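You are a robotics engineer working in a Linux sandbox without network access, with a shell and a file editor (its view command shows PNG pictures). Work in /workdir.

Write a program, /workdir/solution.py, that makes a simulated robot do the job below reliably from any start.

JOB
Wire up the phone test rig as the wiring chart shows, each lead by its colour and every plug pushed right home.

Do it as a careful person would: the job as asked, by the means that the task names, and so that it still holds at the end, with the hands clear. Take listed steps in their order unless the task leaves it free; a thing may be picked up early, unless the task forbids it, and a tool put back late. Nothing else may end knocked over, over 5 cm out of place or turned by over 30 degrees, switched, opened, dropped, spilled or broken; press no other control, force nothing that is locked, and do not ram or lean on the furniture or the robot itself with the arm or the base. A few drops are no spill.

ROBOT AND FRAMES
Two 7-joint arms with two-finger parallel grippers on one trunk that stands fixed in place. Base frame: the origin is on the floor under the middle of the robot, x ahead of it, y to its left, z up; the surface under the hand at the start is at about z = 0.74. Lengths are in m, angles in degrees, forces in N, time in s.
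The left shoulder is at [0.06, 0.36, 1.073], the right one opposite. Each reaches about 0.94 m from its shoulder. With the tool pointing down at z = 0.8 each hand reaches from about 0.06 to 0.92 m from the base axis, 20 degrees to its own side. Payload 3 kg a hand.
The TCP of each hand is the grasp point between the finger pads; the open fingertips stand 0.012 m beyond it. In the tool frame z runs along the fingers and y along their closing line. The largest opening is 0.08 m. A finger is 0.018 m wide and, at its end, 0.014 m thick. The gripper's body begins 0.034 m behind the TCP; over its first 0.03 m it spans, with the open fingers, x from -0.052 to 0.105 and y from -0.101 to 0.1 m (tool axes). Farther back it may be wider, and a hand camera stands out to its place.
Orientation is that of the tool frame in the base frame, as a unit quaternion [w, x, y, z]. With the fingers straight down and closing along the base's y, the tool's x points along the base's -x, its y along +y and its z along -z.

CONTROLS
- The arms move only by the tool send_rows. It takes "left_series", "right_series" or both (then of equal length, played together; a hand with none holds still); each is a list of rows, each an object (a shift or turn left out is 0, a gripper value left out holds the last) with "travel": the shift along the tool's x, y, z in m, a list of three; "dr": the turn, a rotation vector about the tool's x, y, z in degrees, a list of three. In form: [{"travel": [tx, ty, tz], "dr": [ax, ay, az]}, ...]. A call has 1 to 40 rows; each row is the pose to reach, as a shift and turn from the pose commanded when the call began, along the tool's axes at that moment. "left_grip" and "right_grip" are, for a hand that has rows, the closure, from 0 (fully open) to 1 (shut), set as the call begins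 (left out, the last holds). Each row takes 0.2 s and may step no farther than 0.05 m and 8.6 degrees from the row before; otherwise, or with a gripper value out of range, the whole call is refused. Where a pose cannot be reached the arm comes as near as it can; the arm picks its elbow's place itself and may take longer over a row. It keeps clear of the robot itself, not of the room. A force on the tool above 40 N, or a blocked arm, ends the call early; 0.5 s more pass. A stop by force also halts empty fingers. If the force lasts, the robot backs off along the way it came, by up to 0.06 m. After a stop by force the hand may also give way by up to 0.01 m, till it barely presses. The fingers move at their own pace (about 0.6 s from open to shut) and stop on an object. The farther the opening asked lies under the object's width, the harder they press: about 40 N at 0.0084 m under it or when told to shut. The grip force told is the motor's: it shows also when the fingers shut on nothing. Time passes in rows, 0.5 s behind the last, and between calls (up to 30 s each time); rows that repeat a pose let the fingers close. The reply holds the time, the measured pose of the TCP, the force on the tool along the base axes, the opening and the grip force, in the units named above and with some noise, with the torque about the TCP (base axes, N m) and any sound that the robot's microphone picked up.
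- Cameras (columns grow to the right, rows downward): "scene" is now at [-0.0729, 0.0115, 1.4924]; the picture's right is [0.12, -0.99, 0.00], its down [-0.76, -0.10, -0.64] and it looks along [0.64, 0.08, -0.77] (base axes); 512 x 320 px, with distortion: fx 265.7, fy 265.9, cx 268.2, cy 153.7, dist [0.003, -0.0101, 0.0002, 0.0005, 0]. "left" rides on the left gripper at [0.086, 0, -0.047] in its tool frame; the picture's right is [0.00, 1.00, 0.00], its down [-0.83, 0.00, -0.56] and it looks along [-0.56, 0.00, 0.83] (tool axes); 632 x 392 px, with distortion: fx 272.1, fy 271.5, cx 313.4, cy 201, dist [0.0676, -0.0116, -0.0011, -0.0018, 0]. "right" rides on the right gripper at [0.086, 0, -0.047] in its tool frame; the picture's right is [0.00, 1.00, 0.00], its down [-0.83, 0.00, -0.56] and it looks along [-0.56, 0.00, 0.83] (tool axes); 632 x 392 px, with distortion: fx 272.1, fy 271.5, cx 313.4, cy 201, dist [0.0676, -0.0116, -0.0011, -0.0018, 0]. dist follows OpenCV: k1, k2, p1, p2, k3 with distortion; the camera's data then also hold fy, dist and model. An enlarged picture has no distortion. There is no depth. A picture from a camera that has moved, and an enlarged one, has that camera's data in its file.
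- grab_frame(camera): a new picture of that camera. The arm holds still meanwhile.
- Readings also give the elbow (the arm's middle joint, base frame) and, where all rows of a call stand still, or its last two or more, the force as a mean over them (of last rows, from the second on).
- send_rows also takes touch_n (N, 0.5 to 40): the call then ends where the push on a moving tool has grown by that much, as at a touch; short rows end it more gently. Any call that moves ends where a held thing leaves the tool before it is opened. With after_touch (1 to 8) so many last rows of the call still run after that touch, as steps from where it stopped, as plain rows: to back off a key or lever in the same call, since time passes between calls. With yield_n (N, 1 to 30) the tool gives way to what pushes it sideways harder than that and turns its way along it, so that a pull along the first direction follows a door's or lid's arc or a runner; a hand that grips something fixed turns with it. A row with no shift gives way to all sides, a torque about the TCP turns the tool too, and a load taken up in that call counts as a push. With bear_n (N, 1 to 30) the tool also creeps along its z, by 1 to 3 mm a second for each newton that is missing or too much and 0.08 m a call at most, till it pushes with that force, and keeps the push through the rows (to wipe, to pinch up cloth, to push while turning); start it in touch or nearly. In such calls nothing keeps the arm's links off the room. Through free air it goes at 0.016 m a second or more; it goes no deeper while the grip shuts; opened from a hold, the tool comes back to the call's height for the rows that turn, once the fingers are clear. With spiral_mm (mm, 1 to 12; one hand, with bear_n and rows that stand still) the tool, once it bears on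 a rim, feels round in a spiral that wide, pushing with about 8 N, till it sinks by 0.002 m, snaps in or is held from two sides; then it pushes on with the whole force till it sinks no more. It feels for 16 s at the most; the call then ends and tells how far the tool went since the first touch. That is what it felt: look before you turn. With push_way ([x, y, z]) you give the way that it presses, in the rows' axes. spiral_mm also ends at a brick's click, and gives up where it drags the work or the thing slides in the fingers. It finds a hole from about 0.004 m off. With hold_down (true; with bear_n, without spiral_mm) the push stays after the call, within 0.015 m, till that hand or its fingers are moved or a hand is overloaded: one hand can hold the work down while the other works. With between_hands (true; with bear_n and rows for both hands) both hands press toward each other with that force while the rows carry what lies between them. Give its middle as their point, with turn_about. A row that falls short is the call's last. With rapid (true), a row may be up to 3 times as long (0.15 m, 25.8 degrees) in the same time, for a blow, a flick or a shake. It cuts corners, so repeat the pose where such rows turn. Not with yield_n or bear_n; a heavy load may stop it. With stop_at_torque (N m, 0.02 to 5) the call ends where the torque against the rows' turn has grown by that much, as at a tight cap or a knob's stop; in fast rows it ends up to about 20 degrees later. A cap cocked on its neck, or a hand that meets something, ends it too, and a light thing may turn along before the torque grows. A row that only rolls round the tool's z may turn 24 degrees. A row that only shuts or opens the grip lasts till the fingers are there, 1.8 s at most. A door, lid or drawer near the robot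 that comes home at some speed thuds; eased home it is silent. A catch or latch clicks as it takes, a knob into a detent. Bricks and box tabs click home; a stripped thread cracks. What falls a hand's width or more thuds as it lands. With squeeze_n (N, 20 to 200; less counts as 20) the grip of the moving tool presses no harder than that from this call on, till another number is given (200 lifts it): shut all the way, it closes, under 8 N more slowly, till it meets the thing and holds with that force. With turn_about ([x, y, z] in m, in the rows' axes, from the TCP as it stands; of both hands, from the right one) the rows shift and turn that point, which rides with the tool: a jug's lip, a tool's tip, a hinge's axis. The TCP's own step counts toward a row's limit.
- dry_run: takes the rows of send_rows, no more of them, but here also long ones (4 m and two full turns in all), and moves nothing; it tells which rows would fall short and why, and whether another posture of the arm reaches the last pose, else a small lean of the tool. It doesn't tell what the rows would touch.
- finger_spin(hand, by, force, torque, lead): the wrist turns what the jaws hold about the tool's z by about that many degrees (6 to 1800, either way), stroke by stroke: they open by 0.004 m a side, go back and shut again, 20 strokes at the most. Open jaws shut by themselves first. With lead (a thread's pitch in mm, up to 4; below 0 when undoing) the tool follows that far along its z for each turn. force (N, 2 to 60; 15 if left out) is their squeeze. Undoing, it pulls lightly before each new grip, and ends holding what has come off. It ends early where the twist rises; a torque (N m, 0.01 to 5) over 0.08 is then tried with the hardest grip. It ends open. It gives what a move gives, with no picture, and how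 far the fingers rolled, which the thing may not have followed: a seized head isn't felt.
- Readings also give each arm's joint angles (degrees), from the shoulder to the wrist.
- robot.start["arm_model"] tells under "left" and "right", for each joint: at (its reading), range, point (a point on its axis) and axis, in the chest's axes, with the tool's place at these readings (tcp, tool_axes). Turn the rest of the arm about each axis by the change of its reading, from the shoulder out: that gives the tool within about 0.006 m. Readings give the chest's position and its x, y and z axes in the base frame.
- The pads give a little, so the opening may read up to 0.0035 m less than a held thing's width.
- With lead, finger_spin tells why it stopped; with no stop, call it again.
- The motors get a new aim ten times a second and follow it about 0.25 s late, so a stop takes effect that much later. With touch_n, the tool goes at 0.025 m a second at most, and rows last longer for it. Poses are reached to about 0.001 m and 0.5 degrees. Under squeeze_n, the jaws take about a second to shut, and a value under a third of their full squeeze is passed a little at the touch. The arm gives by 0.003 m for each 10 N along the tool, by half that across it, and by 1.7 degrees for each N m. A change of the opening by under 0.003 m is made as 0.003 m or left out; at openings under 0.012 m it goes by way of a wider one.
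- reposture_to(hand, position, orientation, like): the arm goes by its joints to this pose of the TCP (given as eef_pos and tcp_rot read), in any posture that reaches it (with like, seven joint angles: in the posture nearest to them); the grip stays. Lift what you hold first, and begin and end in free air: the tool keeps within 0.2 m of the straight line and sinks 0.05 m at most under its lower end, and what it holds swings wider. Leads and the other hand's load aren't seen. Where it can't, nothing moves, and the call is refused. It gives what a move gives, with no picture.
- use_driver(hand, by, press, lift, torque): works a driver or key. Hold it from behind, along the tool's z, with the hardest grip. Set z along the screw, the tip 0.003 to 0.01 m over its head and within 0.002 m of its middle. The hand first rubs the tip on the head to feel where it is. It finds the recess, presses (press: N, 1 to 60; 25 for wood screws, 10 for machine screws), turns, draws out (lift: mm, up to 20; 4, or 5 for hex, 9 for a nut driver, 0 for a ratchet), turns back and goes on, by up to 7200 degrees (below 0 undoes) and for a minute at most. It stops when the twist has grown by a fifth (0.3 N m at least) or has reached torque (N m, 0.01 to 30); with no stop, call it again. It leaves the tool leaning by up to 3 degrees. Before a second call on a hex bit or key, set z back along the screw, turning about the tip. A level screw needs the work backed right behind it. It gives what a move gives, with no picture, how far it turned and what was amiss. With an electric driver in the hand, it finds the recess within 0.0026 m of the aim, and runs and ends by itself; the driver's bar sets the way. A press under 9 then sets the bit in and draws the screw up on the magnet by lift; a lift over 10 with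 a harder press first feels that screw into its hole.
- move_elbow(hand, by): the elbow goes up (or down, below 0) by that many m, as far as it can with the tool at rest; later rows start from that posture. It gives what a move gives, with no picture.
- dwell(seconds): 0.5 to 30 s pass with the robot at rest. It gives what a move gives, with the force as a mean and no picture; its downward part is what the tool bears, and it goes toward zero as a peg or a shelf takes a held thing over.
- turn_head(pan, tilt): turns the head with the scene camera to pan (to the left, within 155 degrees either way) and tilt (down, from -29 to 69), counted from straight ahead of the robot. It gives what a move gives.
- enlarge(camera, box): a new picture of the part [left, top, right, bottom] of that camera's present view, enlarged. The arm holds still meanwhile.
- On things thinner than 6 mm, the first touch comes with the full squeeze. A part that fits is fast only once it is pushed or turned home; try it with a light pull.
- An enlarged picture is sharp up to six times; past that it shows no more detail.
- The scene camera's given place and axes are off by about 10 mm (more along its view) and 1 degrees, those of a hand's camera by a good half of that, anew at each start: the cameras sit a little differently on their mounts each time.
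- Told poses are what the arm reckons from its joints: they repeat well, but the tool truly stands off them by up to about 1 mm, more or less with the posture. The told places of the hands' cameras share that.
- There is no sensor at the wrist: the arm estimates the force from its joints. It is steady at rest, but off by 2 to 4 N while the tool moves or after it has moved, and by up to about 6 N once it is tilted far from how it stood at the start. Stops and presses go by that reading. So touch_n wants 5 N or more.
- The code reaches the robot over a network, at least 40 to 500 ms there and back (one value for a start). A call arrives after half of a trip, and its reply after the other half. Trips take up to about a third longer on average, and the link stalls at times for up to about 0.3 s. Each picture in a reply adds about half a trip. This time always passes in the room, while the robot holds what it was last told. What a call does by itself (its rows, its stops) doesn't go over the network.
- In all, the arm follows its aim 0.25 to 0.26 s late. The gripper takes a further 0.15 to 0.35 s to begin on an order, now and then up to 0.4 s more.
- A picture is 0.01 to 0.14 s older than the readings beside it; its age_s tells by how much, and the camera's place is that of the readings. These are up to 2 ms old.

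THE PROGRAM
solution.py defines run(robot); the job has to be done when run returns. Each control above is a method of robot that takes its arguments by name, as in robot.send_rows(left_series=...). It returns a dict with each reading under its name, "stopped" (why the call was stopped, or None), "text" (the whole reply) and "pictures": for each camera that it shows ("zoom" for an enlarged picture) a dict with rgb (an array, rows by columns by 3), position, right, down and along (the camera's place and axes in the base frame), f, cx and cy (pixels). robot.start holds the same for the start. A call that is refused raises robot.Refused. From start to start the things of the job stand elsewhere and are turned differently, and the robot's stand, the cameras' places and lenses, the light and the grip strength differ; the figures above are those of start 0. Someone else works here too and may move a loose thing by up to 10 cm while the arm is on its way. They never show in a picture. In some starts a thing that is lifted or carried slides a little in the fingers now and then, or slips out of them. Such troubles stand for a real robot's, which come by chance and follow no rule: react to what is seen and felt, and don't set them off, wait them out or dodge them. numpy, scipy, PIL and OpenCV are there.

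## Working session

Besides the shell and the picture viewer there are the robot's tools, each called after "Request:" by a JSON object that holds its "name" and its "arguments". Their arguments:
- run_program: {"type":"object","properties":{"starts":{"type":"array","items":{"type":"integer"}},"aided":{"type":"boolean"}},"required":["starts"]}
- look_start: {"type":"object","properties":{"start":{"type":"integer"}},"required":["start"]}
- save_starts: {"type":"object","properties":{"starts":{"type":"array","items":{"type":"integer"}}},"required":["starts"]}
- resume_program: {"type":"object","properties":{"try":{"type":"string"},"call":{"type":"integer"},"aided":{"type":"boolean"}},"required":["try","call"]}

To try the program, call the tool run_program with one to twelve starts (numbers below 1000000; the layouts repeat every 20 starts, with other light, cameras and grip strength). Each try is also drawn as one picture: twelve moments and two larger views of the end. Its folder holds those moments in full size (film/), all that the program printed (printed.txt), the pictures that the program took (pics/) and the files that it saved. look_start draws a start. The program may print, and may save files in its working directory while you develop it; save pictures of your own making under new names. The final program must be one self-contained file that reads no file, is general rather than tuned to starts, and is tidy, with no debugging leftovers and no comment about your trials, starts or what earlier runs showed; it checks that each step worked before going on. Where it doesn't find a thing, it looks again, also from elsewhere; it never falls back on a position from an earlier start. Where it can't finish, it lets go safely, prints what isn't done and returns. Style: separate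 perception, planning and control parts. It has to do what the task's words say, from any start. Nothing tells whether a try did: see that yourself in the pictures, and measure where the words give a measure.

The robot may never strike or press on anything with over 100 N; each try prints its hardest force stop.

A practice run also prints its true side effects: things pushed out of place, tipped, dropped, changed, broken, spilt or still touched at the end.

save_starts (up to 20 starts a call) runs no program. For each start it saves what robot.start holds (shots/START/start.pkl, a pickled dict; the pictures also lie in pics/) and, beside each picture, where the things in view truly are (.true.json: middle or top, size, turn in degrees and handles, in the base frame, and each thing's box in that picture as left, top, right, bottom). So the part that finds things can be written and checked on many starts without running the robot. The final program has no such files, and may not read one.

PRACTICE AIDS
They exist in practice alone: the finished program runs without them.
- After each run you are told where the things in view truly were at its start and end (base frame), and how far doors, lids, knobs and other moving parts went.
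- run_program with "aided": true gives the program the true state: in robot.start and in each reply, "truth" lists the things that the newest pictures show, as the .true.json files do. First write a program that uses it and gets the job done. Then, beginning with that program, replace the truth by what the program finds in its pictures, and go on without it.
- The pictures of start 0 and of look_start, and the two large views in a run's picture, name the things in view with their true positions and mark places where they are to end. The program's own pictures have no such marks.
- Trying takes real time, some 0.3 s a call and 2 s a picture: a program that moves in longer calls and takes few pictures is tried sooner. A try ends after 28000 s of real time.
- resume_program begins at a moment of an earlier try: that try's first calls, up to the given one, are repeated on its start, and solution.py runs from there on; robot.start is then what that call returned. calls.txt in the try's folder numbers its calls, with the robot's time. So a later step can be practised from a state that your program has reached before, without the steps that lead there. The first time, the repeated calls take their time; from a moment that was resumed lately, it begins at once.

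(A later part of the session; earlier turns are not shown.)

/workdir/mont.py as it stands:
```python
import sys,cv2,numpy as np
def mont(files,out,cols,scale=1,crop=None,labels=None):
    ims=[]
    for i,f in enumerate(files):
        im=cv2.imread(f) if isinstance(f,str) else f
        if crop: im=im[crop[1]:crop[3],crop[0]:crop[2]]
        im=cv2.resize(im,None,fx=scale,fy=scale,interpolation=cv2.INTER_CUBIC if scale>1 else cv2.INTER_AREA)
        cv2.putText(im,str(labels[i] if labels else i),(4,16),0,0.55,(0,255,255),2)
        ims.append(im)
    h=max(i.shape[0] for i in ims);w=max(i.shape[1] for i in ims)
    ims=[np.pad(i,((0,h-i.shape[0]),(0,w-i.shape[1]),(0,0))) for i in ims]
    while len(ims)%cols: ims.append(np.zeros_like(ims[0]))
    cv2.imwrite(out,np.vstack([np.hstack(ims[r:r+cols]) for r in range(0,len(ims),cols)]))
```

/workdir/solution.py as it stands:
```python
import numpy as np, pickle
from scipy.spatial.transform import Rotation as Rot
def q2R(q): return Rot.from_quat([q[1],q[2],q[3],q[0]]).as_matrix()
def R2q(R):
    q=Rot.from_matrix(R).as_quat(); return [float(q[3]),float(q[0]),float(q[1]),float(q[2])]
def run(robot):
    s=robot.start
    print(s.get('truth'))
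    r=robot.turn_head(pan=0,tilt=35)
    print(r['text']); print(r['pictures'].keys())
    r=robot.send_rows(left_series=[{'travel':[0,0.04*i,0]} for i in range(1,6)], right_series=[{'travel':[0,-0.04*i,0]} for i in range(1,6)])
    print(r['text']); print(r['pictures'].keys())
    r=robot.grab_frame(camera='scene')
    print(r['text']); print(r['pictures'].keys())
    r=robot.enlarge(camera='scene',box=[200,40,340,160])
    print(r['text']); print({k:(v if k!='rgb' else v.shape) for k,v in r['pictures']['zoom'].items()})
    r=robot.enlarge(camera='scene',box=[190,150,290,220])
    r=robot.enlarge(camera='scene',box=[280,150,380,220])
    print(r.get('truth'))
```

Request:
{"name": "run_program", "arguments": {"starts": [1], "aided": true}}

```text
start 1: the program ran to its end; ended at 4 s after 6 calls; force stops 0; side effects: none; picture: runs/002_start1/film.png
truly, at the start (base frame, m): blue lead middle [0.532, 0.383, 0.742]; blue phone plug middle [0.637, 0.42, 0.744], turned -85.0 degrees; blue usb plug middle [0.641, 0.364, 0.744], turned -85.0 degrees; red lead middle [0.532, 0.165, 0.742]; red banana plug middle [0.643, 0.138, 0.745], turned -118.0 degrees; red banana plug middle [0.617, 0.088, 0.745], turned -118.0 degrees; black lead middle [0.505, 0.28, 0.742]; black banana plug middle [0.616, 0.252, 0.745], turned -119.0 degrees; black banana plug middle [0.59, 0.203, 0.745], turned -119.0 degrees; white lead middle [0.54, -0.012, 0.742]; white usb plug middle [0.64, 0.037, 0.744], turned -79.0 degrees; white phone plug middle [0.65, -0.018, 0.744], turned -79.0 degrees; yellow lead middle [0.489, -0.142, 0.743]; yellow usb plug middle [0.594, -0.173, 0.745], turned -120.0 degrees; yellow power plug middle [0.571, -0.222, 0.745],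 turned -121.0 degrees; green lead middle [0.545, -0.115, 0.743]
truly, at the end (base frame, m): blue lead middle [0.532, 0.383, 0.742]; blue phone plug middle [0.637, 0.42, 0.744], turned -85.0 degrees; blue usb plug middle [0.641, 0.364, 0.744], turned -85.0 degrees; red lead middle [0.532, 0.165, 0.742]; red banana plug middle [0.643, 0.138, 0.745], turned -118.0 degrees; red banana plug middle [0.617, 0.088, 0.745], turned -118.0 degrees; black lead middle [0.505, 0.28, 0.742]; black banana plug middle [0.616, 0.252, 0.745], turned -119.0 degrees; black banana plug middle [0.59, 0.203, 0.745], turned -119.0 degrees; white lead middle [0.54, -0.012, 0.742]; white usb plug middle [0.64, 0.037, 0.744], turned -79.0 degrees; white phone plug middle [0.65, -0.018, 0.744], turned -79.0 degrees; yellow lead middle [0.489, -0.142, 0.743]; yellow usb plug middle [0.594, -0.173, 0.745], turned -120.0 degrees; yellow power plug middle [0.571, -0.222, 0.745], turned -121.0 degrees; green lead middle [0.545, -0.115, 0.743]
rs': [[0.621, 0.362, 0.744], [0.618, 0.418, 0.744], [0.461, 0.396, 0.742], [0.465, 0.355, 0.742]], 'top_z': 0.744}, {'name': 'blue phone plug', 'centre': [0.637, 0.42, 0.744], 'size': [0.013, 0.008, 0.042], 'yaw': -85.0, 'tilt': 90, 'foot_top_z': [0.74, 0.748]}, {'name': 'blue usb plug', 'centre': [0.641, 0.364, 0.744], 'size': [0.016, 0.009, 0.046], 'yaw': -85.0, 'tilt': 90, 'foot_top_z': [0.74, 0.749]}, {'name': 'red lead', 'centre': [0.532, 0.165, 0.742], 'corners': [[0.621, 0.15, 0.745], [0.486, 0.213, 0.742], [0.463, 0.179, 0.742], [0.595, 0.1, 0.745]], 'top_z': 0.745}, {'name': 'red banana plug', 'centre': [0.643, 0.138, 0.745], 'size': [0.011, 0.011, 0.054], 'yaw': -118.0, 'tilt': 90, 'foot_top_z': [0.74, 0.751]}, {'name': 'red banana plug', 'centre':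 [0.617, 0.088, 0.745], 'size': [0.011, 0.011, 0.054], 'yaw': -118.0, 'tilt': 90, 'foot_top_z': [0.74, 0.751]}, {'name': 'black lead', 'centre': [0.505, 0.28, 0.742], 'corners': [[0.594, 0.264, 0.745], [0.456, 0.33, 0.742], [0.435, 0.294, 0.742], [0.568, 0.214, 0.745]], 'top_z': 0.745}, {'name': 'black banana plug', 'centre': [0.616, 0.252, 0.745], 'size': [0.011, 0.011, 0.054], 'yaw': -119.0, 'tilt': 90, 'foot_top_z': [0.74, 0.751]}, {'name': 'black banana plug', 'centre': [0.59, 0.203, 0.745], 'size': [0.011, 0.011, 0.054], 'yaw': -119.0, 'tilt': 90, 'foot_top_z': [0.74, 0.751]}, {'name': 'white lead', 'centre': [0.54, -0.012, 0.742], 'corners': [[0.632, -0.022, 0.744], [0.619, 0.033, 0.744], [0.47, -0.005, 0.742], [0.478, -0.046, 0.742]], 'top_z': 0.744}, {'name': 'white usb plug', 'centre': [0.64, 0.037, 0.744], 'size': [0.016, 0.009, 0.046], 'yaw': -79.0, 'tilt': 90, 'foot_top_z': [0.74, 0.749]}, {'name': 'white phone plug', 'centre': [0.65, -0.018, 0.744], 'size': [0.013, 0.008, 0.042], 'yaw': -79.0, 'tilt': 90, 'foot_top_z': [0.74, 0.748]}, {'name': 'yellow lead', 'centre': [0.489, -0.142, 0.743], 'corners': [[0.576, -0.162, 0.746], [0.436, -0.092, 0.742], [0.421, -0.13, 0.742], [0.553, -0.211, 0.745]], 'top_z': 0.746}, {'name': 'yellow usb plug', 'centre': [0.594, -0.173, 0.745], 'size': [0.016, 0.009, 0.046], 'yaw': -120.0, 'tilt': 88, 'foot_top_z': [0.74, 0.751]}, {'name': 'yellow power plug', 'centre': [0.571, -0.222, 0.745], 'size': [0.011, 0.011, 0.046], 'yaw': -121.0, 'tilt': 90, 'foot_top_z': [0.74, 0.751]}, {'name': 'green lead', 'centre': [0.545, -0.115, 0.743], 'corners': [[0.638, -0.119, 0.745], [0.621, -0.066, 0.745], [0.476, -0.113, 0.745], [0.487, -0.153, 0.742]], 'top_z': 0.746}]
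```

```bash
cd /workdir; ls -R runs/002_start1; cat runs/002_start1/calls.txt; cut -c1-600 runs/002_start1/printed.txt | head -120
```

```text
runs/002_start1:
calls.txt
film
film.png
pics
printed.txt
solution.py

runs/002_start1/film:
00_0s.png
01_0s.png
02_0s.png
03_3s.png
04_3s.png
05_3s.png
06_3s.png
07_3s.png
08_3s.png
09_4s.png
10_4s.png
11_4s.png

runs/002_start1/pics:
000_left.json
000_left.png
000_right.json
000_right.png
000_scene.json
000_scene.png
003_scene.json
003_scene.png
004_zoom.json
004_zoom.png
005_zoom.json
005_zoom.png
006_zoom.json
006_zoom.png
1 1.3 s turn_head
2 3.1 s send_rows
3 3.2 s grab_frame
4 3.4 s enlarge
5 3.6 s enlarge
6 3.9 s enlarge
[{'name': 'blue lead', 'centre': [0.532, 0.383, 0.742], 'corners': [[0.621, 0.362, 0.744], [0.618, 0.418, 0.744], [0.461, 0.396, 0.742], [0.465, 0.355, 0.742]], 'top_z': 0.744}, {'name': 'blue phone plug', 'centre': [0.637, 0.42, 0.744], 'size': [0.013, 0.008, 0.042], 'yaw': -85.0, 'tilt': 90, 'foot_top_z': [0.74, 0.748]}, {'name': 'blue usb plug', 'centre': [0.641, 0.364, 0.744], 'size': [0.016, 0.009, 0.046], 'yaw': -85.0, 'tilt': 90, 'foot_top_z': [0.74, 0.749]}, {'name': 'red lead', 'centre': [0.532, 0.165, 0.742], 'corners': [[0.621, 0.15, 0.745], [0.486, 0.213, 0.742], [0.463, 0.179, 0.7
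time: 1.3
left_eef_pos: [0.4439, 0.2992, 1.1062]
left_tcp_rot: [-0.001, 0.001, 1.0, 0.0]
left_contact_force: [-0.1, 0.0, -0.1]
left_torque: [0.01, 0.0, 0.0]
left_finger_gap: 0.0799
left_finger_force: 0.0
left_joint angles: [4.1, -29.7, 4.4, 142.8, 2.4, 67.0, 6.9]
left_elbow: [-0.0258, 0.3599, 1.388]
right_eef_pos: [0.6409, -0.1548, 1.0564]
right_tcp_rot: [0.0, 0.0, 1.0, 0.0]
right_contact_force: [-0.1, 0.0, 0.0]
right_torque: [0.0, 0.0, 0.0]
right_finger_gap: 0.0799
right_finger_force: 0.0
right_joint angles: [15.6, 12.4, 4.2, 104.6, -1.0, 63.1, 20.1]
right_elbow: [0.201, -0.3139, 1.3639]
chest position: [-0.0001, -0.0001, 1.073]
chest axes: [[1.0, 0.0, 0.0], [0.0, 1.0, 0.0], [0.0, 0.0, 1.0]]
head pan, tilt: [0.0, 35.0]
dict_keys([])
time: 3.1
left_eef_pos: [0.4435, 0.4995, 1.1056]
left_tcp_rot: [-0.001, 0.001, 1.0, -0.001]
left_contact_force: [-1.4, -1.9, 3.2]
left_torque: [0.14, -0.37, 0.17]
left_finger_gap: 0.0799
left_finger_force: 0.1
left_joint angles: [-5.9, -26.6, -12.7, 139.8, -6.1, 66.5, -14.9]
left_elbow: [-0.011, 0.3709, 1.392]
right_eef_pos: [0.641, -0.355, 1.0563]
right_tcp_rot: [0.0, 0.0, 1.0, 0.001]
right_contact_force: [1.0, 1.5, 0.7]
right_torque: [-0.1, 0.1, 0.03]
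right_finger_gap: 0.0799
right_finger_force: 0.0
right_joint angles: [4.0, 6.4, -3.7, 112.7, 0.5, 60.9, 0.1]
right_elbow: [0.1769, -0.3571, 1.378]
left joints allow a turn about the tool's z of: [240.0, -190.0]
right joints allow a turn about the tool's z of: [120.0, -210.0]
chest position: [0.0, -0.0001, 1.073]
chest axes: [[1.0, -0.0001, -0.0001], [0.0001, 1.0, 0.0], [0.0001, 0.0, 1.0]]
head pan, tilt: [0.0, 35.0]
dict_keys([])
taken
dict_keys(['scene'])
2.67 times; it has an f, cx and cy of its own
{'position': array([-0.0635, -0.    ,  1.5231]), 'right': array([-5.e-04, -1.e+00,  0.e+00]), 'down': array([-5.740e-01,  3.000e-04, -8.189e-01]), 'along': array([ 8.189e-01, -4.000e-04, -5.740e-01]), 'f': 755.0, 'cx': 251.1, 'cy': 303.1, 'age_s': 0.022, 'rgb': (320, 512, 3)}
[{'name': 'blue lead', 'centre': [0.532, 0.383, 0.742], 'corners': [[0.621, 0.362, 0.744], [0.618, 0.418, 0.744], [0.461, 0.396, 0.742], [0.465, 0.355, 0.742]], 'top_z': 0.744}, {'name': 'blue phone plug', 'centre': [0.637, 0.42, 0.744], 'size': [0.013, 0.008, 0.042], 'yaw': -85.0, 'tilt': 90, 'foot_top_z': [0.74, 0.748]}, {'name': 'blue usb plug', 'centre': [0.641, 0.364, 0.744], 'size': [0.016, 0.009, 0.046], 'yaw': -85.0, 'tilt': 90, 'foot_top_z': [0.74, 0.749]}, {'name': 'red lead', 'centre': [0.532, 0.165, 0.742], 'corners': [[0.621, 0.15, 0.745], [0.486, 0.213, 0.742], [0.463, 0.179, 0.7
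```

```bash
cd /workdir; python3 -c "
from mont import *
mont([f'runs/002_start1/pics/{n}.png' for n in ['003_scene','004_zoom','005_zoom','006_zoom']],'tmp/a.png',2,1.7)
"
```

```text
(no output)
```

View /workdir/tmp/a.png

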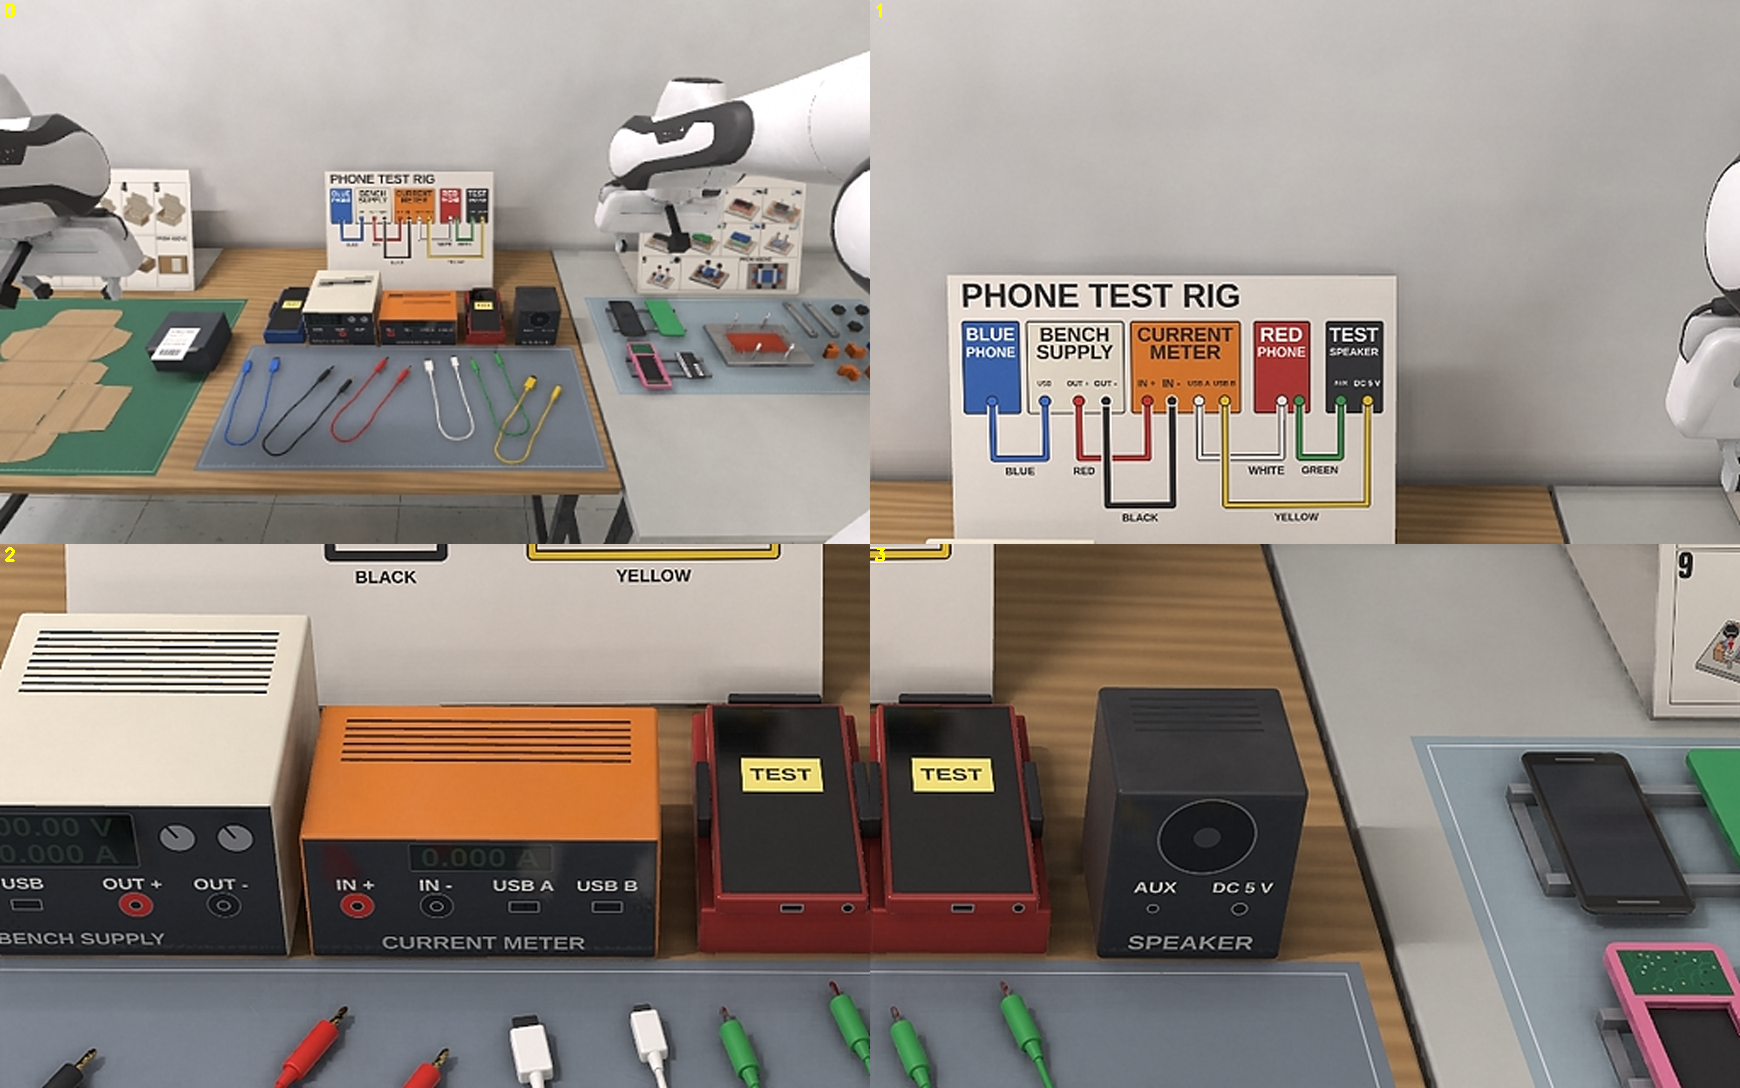

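```bash
cd /workdir; cat > devlib.py <<'E'
import numpy as np, pickle, cv2, time
from scipy.spatial.transform import Rotation as Rot
def q2R(q): return Rot.from_quat([q[1],q[2],q[3],q[0]]).as_matrix()
def R2q(R):
    q=Rot.from_matrix(R).as_quat(); return [float(q[3]),float(q[0]),float(q[1]),float(q[2])]
DOWN=np.diag([-1.,1,-1])
def att(yaw=0,lean=0,roll=0):
    return Rot.from_euler('ZYX',[yaw,-lean,roll],degrees=True).as_matrix()@DOWN
class Bot:
    def __init__(s,robot):
        s.r=robot; s.last=robot.start; s.log=[]
    def pose(s,h): return np.array(s.last[h+'_eef_pos']),q2R(s.last[h+'_tcp_rot'])
    def rows(s,h,p,R,step=0.04,astep=7,n=None):
        p0,R0=s.pose(h); d=R0.T@(np.array(p)-p0); w=Rot.from_matrix(R0.T@R).as_rotvec(degrees=True)
        n=n or max(1,int(np.ceil(max(np.linalg.norm(d)/step,np.linalg.norm(w)/astep))))
        return [{'travel':(d*i/n).tolist(),'dr':(w*i/n).tolist()} for i in range(1,n+1)]
    def move(s,h,p,R,step=0.04,astep=7,grip=None,**kw):
        rows=s.rows(h,p,R,step,astep)
        if grip is not None: kw[h+'_grip']=grip
        s.last=s.r.send_rows(**{h+'_series':rows[:40]},**kw)
        p1,R1=s.pose(h)
        print(h,'move',np.round(p,4),'err',np.round((p1-p)*1000,1),np.round(Rot.from_matrix(R1@R.T).as_rotvec(degrees=True),1),'F',s.last[h+'_contact_force'],'gap',s.last[h+'_finger_gap'],s.last['stopped'],'t',s.last['time'])
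        return s.last
    def pic(s,cam,box=None,tag=''):
        r=s.r.grab_frame(camera=cam) if box is None else s.r.enlarge(camera=cam,box=box)
        p=r['pictures'][cam if box is None else 'zoom']
        s.log.append(dict(cam=cam,box=box,pic=p,tag=tag,truth=r.get('truth'),state={k:v for k,v in s.last.items() if k not in('pictures',)}))
        return p
    def save(s): pickle.dump(s.log,open('log.pkl','wb'))
def ray(p,uv):
    uv=np.array(uv,float).reshape(-1,1,2)
    K=np.array([[p['f'],0,p['cx']],[0,p.get('fy',p['f']),p['cy']],[0,0,1]])
    n=cv2.undistortPoints(uv,K,np.array(p.get('dist',np.zeros(5)),float)).reshape(-1,2)
    return n[:,:1]*p['right']+n[:,1:]*p['down']+p['along']
def onz(p,uv,z):
    d=ray(p,uv); return p['position']+d*((z-p['position'][2])/d[:,2:])
def proj(p,X):
    X=np.array(X,float).reshape(-1,3)-p['position']
    c=X@np.array([p['right'],p['down'],p['along']]).T
    K=np.array([[p['f'],0,p['cx']],[0,p.get('fy',p['f']),p['cy']],[0,0,1]])
    return cv2.projectPoints(c,np.zeros(3),np.zeros(3),K,np.array(p.get('dist',np.zeros(5)),float))[0].reshape(-1,2)
def boxat(p,X,zoom):
    u,v=proj(p,X)[0]; h,w=p['rgb'].shape[:2]; a,b=w/zoom/2,h/zoom/2
    u=np.clip(u,a,w-a); v=np.clip(v,b,h-b)
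    return [int(round(u-a)),int(round(v-b)),int(round(u+a)),int(round(v+b))]
E
python3 -c "
from devlib import *
import json
p=json.load(open('runs/002_start1/pics/005_zoom.json')); p={k:np.array(v) if isinstance(v,list) else v for k,v in p.items()}
f=lambda u,v:(u/1.7,(v-544)/1.7)
print(onz(p,[f(292,955),f(310,957),f(657,955),f(700,953)],0.74))
def onx(p,uv,x):
    d=ray(p,uv); return p['position']+d*((x-p['position'][0])/d[:,:1])
x=onz(p,[f(310,957)],0.74)[0,0]
print(onx(p,[f(270,805),f(302,840),f(657,840),f(27,905),f(136,905),f(223,905),f(357,906),f(436,906),f(523,906),f(607,906),f(791,908),f(848,908)],x))
p=json.load(open('runs/002_start1/pics/006_zoom.json')); p={k:np.array(v) if isinstance(v,list) else v for k,v in p.items()}
f=lambda u,v:((u-870)/1.7,(v-544)/1.7)
print(onz(p,[f(1098,957),f(1278,957)],0.74))
print(onx(p,[f(1305,793),f(1153,908),f(1240,908)],x))
"
```

```text
[[ 0.72282021  0.17984566  0.74      ]
 [ 0.7214288   0.17071929  0.74      ]
 [ 0.72272948 -0.00162325  0.74      ]
 [ 0.72410851 -0.02302602  0.74      ]]
[[ 0.7214288   0.18059106  0.83956416]
 [ 0.7214288   0.16755467  0.81756803]
 [ 0.7214288  -0.00157207  0.81749201]
 [ 0.7214288   0.30546946  0.77533839]
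 [ 0.7214288   0.25235034  0.77531308]
 [ 0.7214288   0.20994993  0.77529288]
 [ 0.7214288   0.14469079  0.77459577]
 [ 0.7214288   0.10617035  0.7745774 ]
 [ 0.7214288   0.06374691  0.77455717]
 [ 0.7214288   0.02278418  0.77453764]
 [ 0.7214288  -0.06699868  0.77316117]
 [ 0.7214288  -0.09481906  0.77314789]]
[[ 0.72127549 -0.13590784  0.74      ]
 [ 0.72123079 -0.2253064   0.74      ]]
[[ 0.7214288  -0.22537517  0.84680734]
 [ 0.7214288  -0.16041073  0.77311655]
 [ 0.7214288  -0.20287887  0.77309627]]
```

```bash
cd /workdir; cat > exp1.py <<'E'
def run(robot):
    b=Bot(robot)
    b.move('right',[0.55,-0.3,1.0],att())
    b.move('left',[0.58,0.38,0.86],att(0,20)); p=b.pic('left')
    b.pic('left',boxat(p,[0.72,0.38,0.775],4))
    b.pic('left',boxat(p,[0.64,0.39,0.745],4))
    b.move('left',[0.58,0.24,0.86],att(0,20)); p=b.pic('left')
    b.pic('left',boxat(p,[0.72,0.26,0.785],3))
    b.move('left',[0.58,0.08,0.86],att(0,20)); p=b.pic('left')
    b.pic('left',boxat(p,[0.72,0.08,0.78],3))
    b.pic('left',boxat(p,[0.645,0.01,0.745],4))
    b.move('left',[0.58,0.15,0.86],att(0,0))
    b.move('right',[0.58,-0.12,0.86],att(0,20)); p=b.pic('right')
    b.pic('right',boxat(p,[0.72,-0.08,0.78],4))
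    b.pic('right',boxat(p,[0.72,-0.18,0.78],4))
    b.pic('right',boxat(p,[0.60,-0.19,0.745],4))
    b.move('left',[0.58,0.12,0.92],att(0,0),grip=0.8)
    b.move('right',[0.58,-0.20,0.92],att(90,0))
    b.move('right',[0.58,-0.20,0.92],att(90,50)); p=b.pic('right')
    b.pic('right',boxat(p,[0.58,0.12,0.96],3))
    b.pic('left')
    b.save()
E
cat devlib.py exp1.py > solution.py
```

```text
(no output)
```

Request:
{"name": "run_program", "arguments": {"starts": [1], "aided": true}}

```text
start 1: the program ran to its end; ended at 22 s after 24 calls; force stops 0; side effects: none; picture: runs/003_start1/film.png
truly, at the start (base frame, m): blue lead middle [0.532, 0.383, 0.742]; blue phone plug middle [0.637, 0.42, 0.744], turned -85.0 degrees; blue usb plug middle [0.641, 0.364, 0.744], turned -85.0 degrees; red lead middle [0.532, 0.165, 0.742]; red banana plug middle [0.643, 0.138, 0.745], turned -118.0 degrees; red banana plug middle [0.617, 0.088, 0.745], turned -118.0 degrees; black lead middle [0.505, 0.28, 0.742]; black banana plug middle [0.616, 0.252, 0.745], turned -119.0 degrees; black banana plug middle [0.59, 0.203, 0.745], turned -119.0 degrees; white lead middle [0.54, -0.012, 0.742]; white usb plug middle [0.64, 0.037, 0.744], turned -79.0 degrees; white phone plug middle [0.65, -0.018, 0.744], turned -79.0 degrees; yellow lead middle [0.489, -0.142, 0.743]; yellow usb plug middle [0.594, -0.173, 0.745], turned -120.0 degrees; yellow power plug middle [0.571, -0.222, 0.745], turned -121.0 degrees; green lead middle [0.545, -0.115, 0.743]
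truly, at the end (base frame, m): blue lead middle [0.532, 0.383, 0.742]; blue phone plug middle [0.637, 0.42, 0.744], turned -85.0 degrees; blue usb plug middle [0.641, 0.364, 0.744], turned -85.0 degrees; red lead middle [0.532, 0.165, 0.742]; red banana plug middle [0.643, 0.138, 0.745], turned -118.0 degrees; red banana plug middle [0.617, 0.088, 0.745], turned -118.0 degrees; black lead middle [0.505, 0.28, 0.742]; black banana plug middle [0.616, 0.252, 0.745], turned -119.0 degrees; black banana plug middle [0.59, 0.203, 0.745], turned -119.0 degrees; white lead middle [0.54, -0.012, 0.742]; white usb plug middle [0.64, 0.037, 0.744], turned -79.0 degrees; white phone plug middle [0.65, -0.018, 0.744], turned -79.0 degrees; yellow lead middle [0.489, -0.142, 0.743]; yellow usb plug middle [0.594, -0.173, 0.745], turned -120.0 degrees; yellow power plug middle [0.571, -0.222, 0.745], turned -121.0 degrees; green lead middle [0.545, -0.115, 0.743]
right move [ 0.55 -0.3   1.  ] err [ 0.9  1.2 -0.3] [0. 0. 0.] F [0.6, 0.7, 0.8] gap 0.0799 None t 2.4
left move [0.58 0.38 0.86] err [-0.6 -0.2  0.2] [-0.1 -0.  -0. ] F [-2.6, -1.8, 3.8] gap 0.0799 None t 4.6
left move [0.58 0.24 0.86] err [ 1.   0.6 -0.5] [ 0.1 -0.1  0.2] F [-1.9, -0.8, 2.8] gap 0.0799 None t 6.7
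left move [0.58 0.08 0.86] err [-0.6 -0.3 -0.9] [ 0.3 -0.  -0.2] F [-1.0, -1.0, 3.4] gap 0.0799 None t 8.8
left move [0.58 0.15 0.86] err [-0.7 -0.3  0.7] [-0.5  0.5 -0.2] F [-0.6, -0.9, 3.1] gap 0.0799 None t 10.8
right move [ 0.58 -0.12  0.86] err [-1.7 -1.8 -0.1] [-0.1 -0.1 -0. ] F [0.5, 1.3, 0.8] gap 0.0799 None t 13.6
left move [0.58 0.12 0.92] err [-0.3 -0.6 -0.3] [ 0.1 -0.1  0.2] F [-1.2, -0.5, 1.5] gap 0.0162 None t 16.1
right move [ 0.58 -0.2   0.92] err [0.6 0.2 0.5] [0.  0.2 0. ] F [0.2, 0.8, 0.2] gap 0.0799 None t 19.5
right move [ 0.58 -0.2   0.92] err [ 0.6  0.6 -0.3] [ 0.1 -0.3  0.1] F [2.4, 1.5, 4.9] gap 0.0799 None t 21.7
```

```bash
cd /workdir; ls runs/003_start1 runs/003_start1/pics; python3 -c "
from mont import *
import glob
fs=sorted(glob.glob('runs/003_start1/pics/*.png'))[3:]
mont(fs[:9],'tmp/a.png',3,1,labels=[f[-12:] for f in fs[:9]])
mont(fs[9:],'tmp/b.png',3,1,labels=[f[-12:] for f in fs[9:]])
"
```

```text
runs/003_start1:
calls.txt
film
film.png
log.pkl
pics
printed.txt
solution.py

runs/003_start1/pics:
000_left.json
000_left.png
000_right.json
000_right.png
000_scene.json
000_scene.png
003_left.json
003_left.png
004_zoom.json
004_zoom.png
005_zoom.json
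005_zoom.png
008_left.json
008_left.png
009_zoom.json
009_zoom.png
011_left.json
011_left.png
012_zoom.json
012_zoom.png
013_zoom.json
013_zoom.png
017_right.json
017_right.png
018_zoom.json
018_zoom.png
019_zoom.json
019_zoom.png
020_zoom.json
020_zoom.png
026_right.json
026_right.png
027_zoom.json
027_zoom.png
028_left.json
028_left.png
```

View /workdir/tmp/a.png

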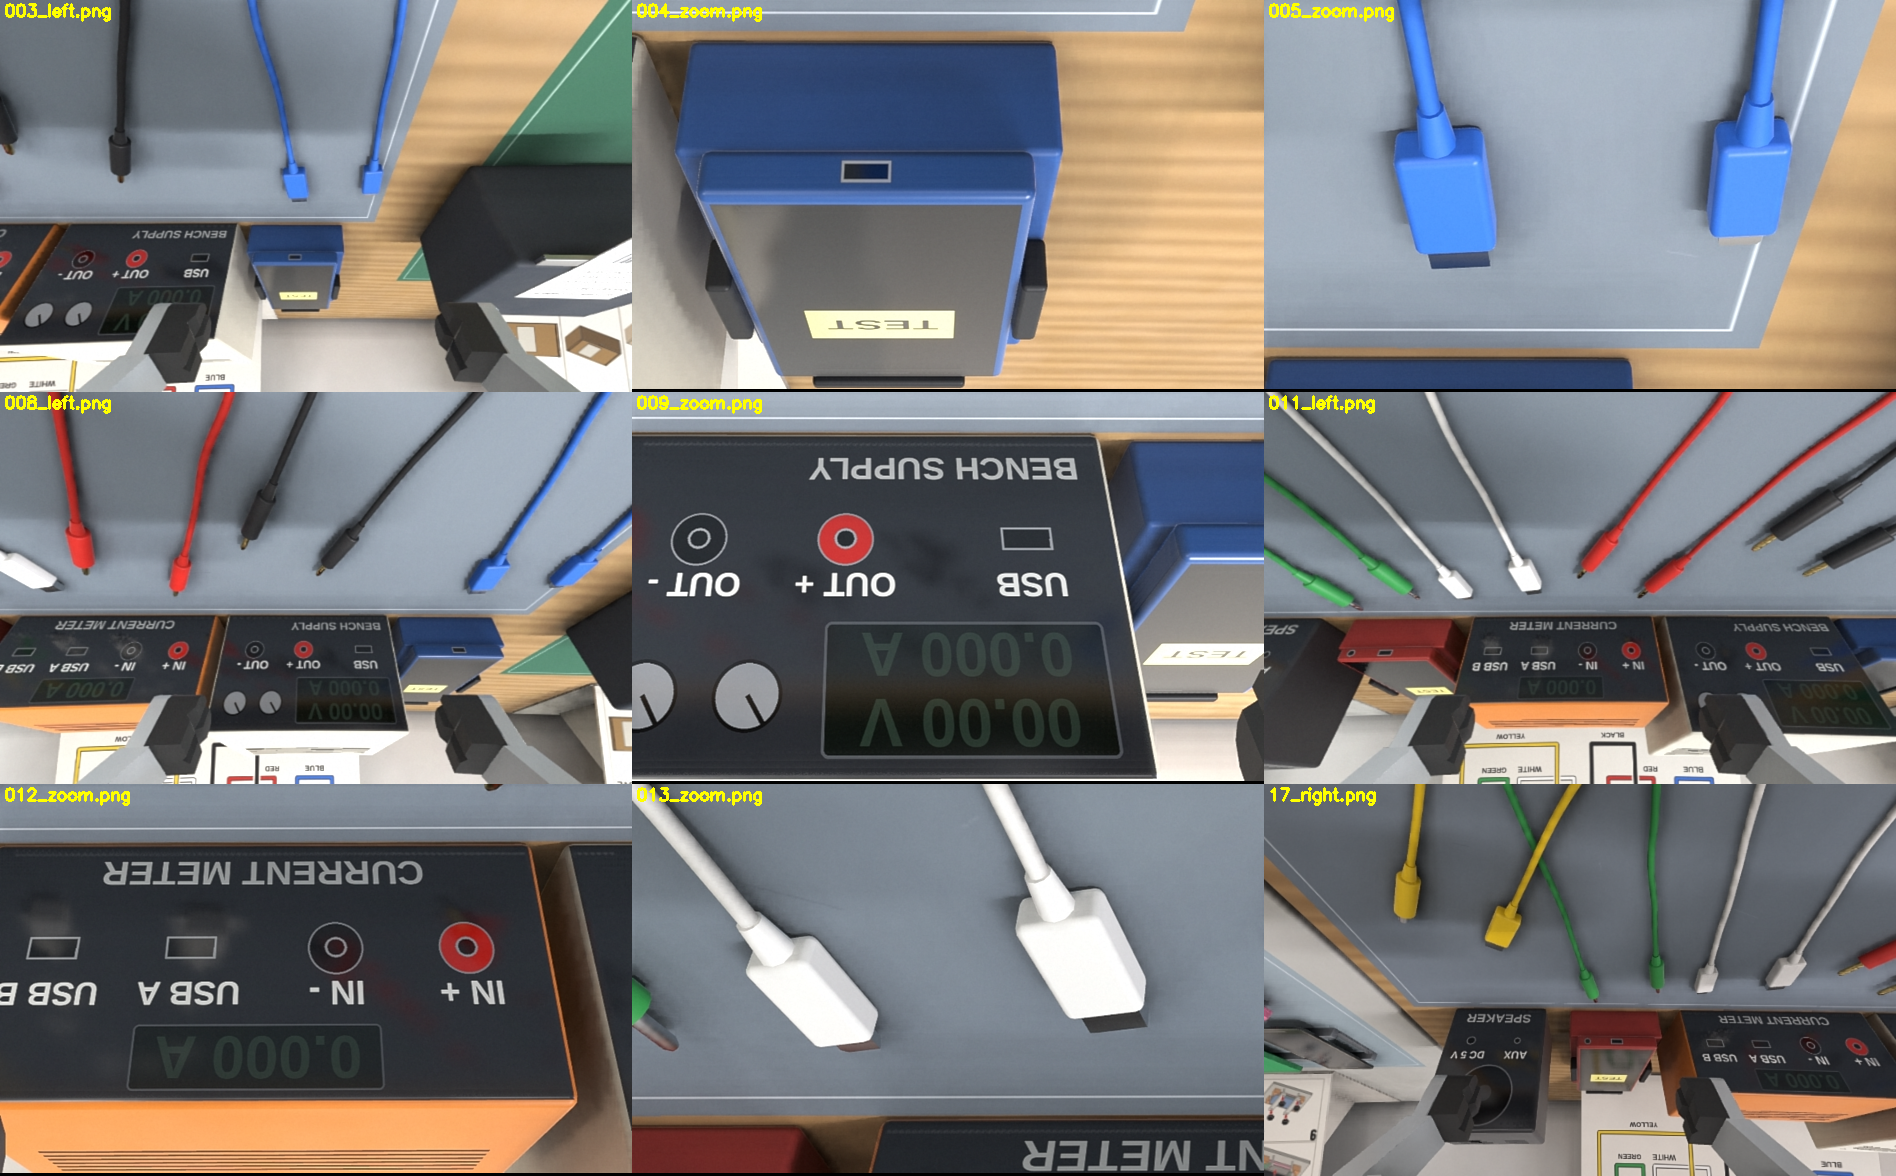

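View /workdir/tmp/b.png

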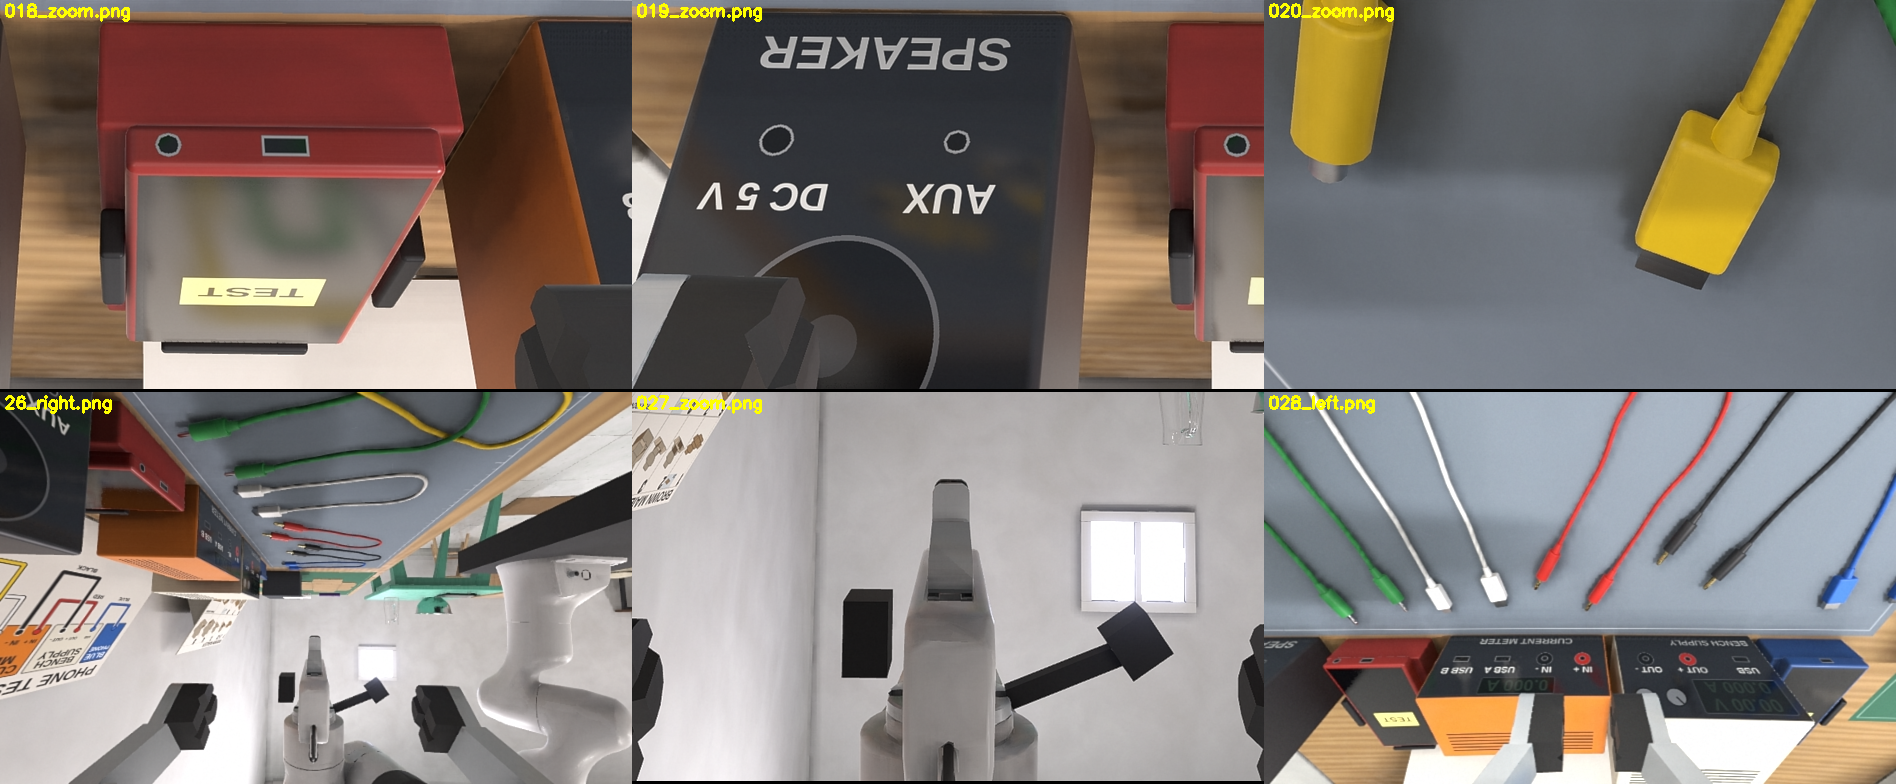

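```bash
cd /workdir; cat > an.py <<'E'
from devlib import *
import json
def load(path):
    p=json.load(open(path+'.json')); p={k:np.array(v) if isinstance(v,list) else v for k,v in p.items()}
    p['rgb']=cv2.imread(path+'.png')[:,:,::-1].copy(); return p
def onaxis(p,uv,ax,val):
    d=ray(p,uv); return p['position']+d*((val-p['position'][ax])/d[:,ax:ax+1])
def tri(obs):
    A=np.zeros((3,3));b=np.zeros(3)
    for p,uv in obs:
        d=ray(p,uv)[0]; d/=np.linalg.norm(d); M=np.eye(3)-np.outer(d,d); A+=M;b+=M@p['position']
    return np.linalg.solve(A,b)
np.set_printoptions(precision=4,suppress=True,linewidth=200)
E
python3 -c "
from an import *
p=load('runs/003_start1/pics/027_zoom')
f=lambda u,v:(u-632,v-392)
T=np.array([0.5797,0.1194,0.9197])
for n,pts,y in [('tip',[(933,482),(968,482)],0.11),('box',[(843,603),(892,603),(843,677),(892,677)],0.10),('box far',[(848,590),(892,590)],0.14),('cam',[(1137,602),(1173,652),(1134,681),(1098,628)],0.107),('body',[(912,553),(990,553),(903,620),(997,620)],0.03)]:
    print(n,onaxis(p,[f(*q) for q in pts],1,y)-T)
"
python3 -c "
from mont import *
mont([f'shots/{i}/pics/000_left.png' for i in [0,3,7,8,13,17,19,1,12]],'tmp/a.png',3,1,labels=[0,3,7,8,13,17,19,1,12])"
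```

```text
tip [[ 0.0074 -0.0094 -0.0124]
 [-0.0095 -0.0094 -0.0124]]
box [[ 0.0486 -0.0194  0.0426]
 [ 0.0259 -0.0194  0.0426]
 [ 0.0481 -0.0194  0.0758]
 [ 0.0256 -0.0194  0.0757]]
box far [[0.051  0.0206 0.0442]
 [0.0285 0.0206 0.0441]]
cam [[-0.0893 -0.0124  0.0431]
 [-0.1057 -0.0124  0.0659]
 [-0.0872 -0.0124  0.0791]
 [-0.0707 -0.0124  0.0551]]
body [[ 0.0141 -0.0894  0.0098]
 [-0.0157 -0.0894  0.0097]
 [ 0.0173 -0.0894  0.0347]
 [-0.0183 -0.0894  0.0346]]
```

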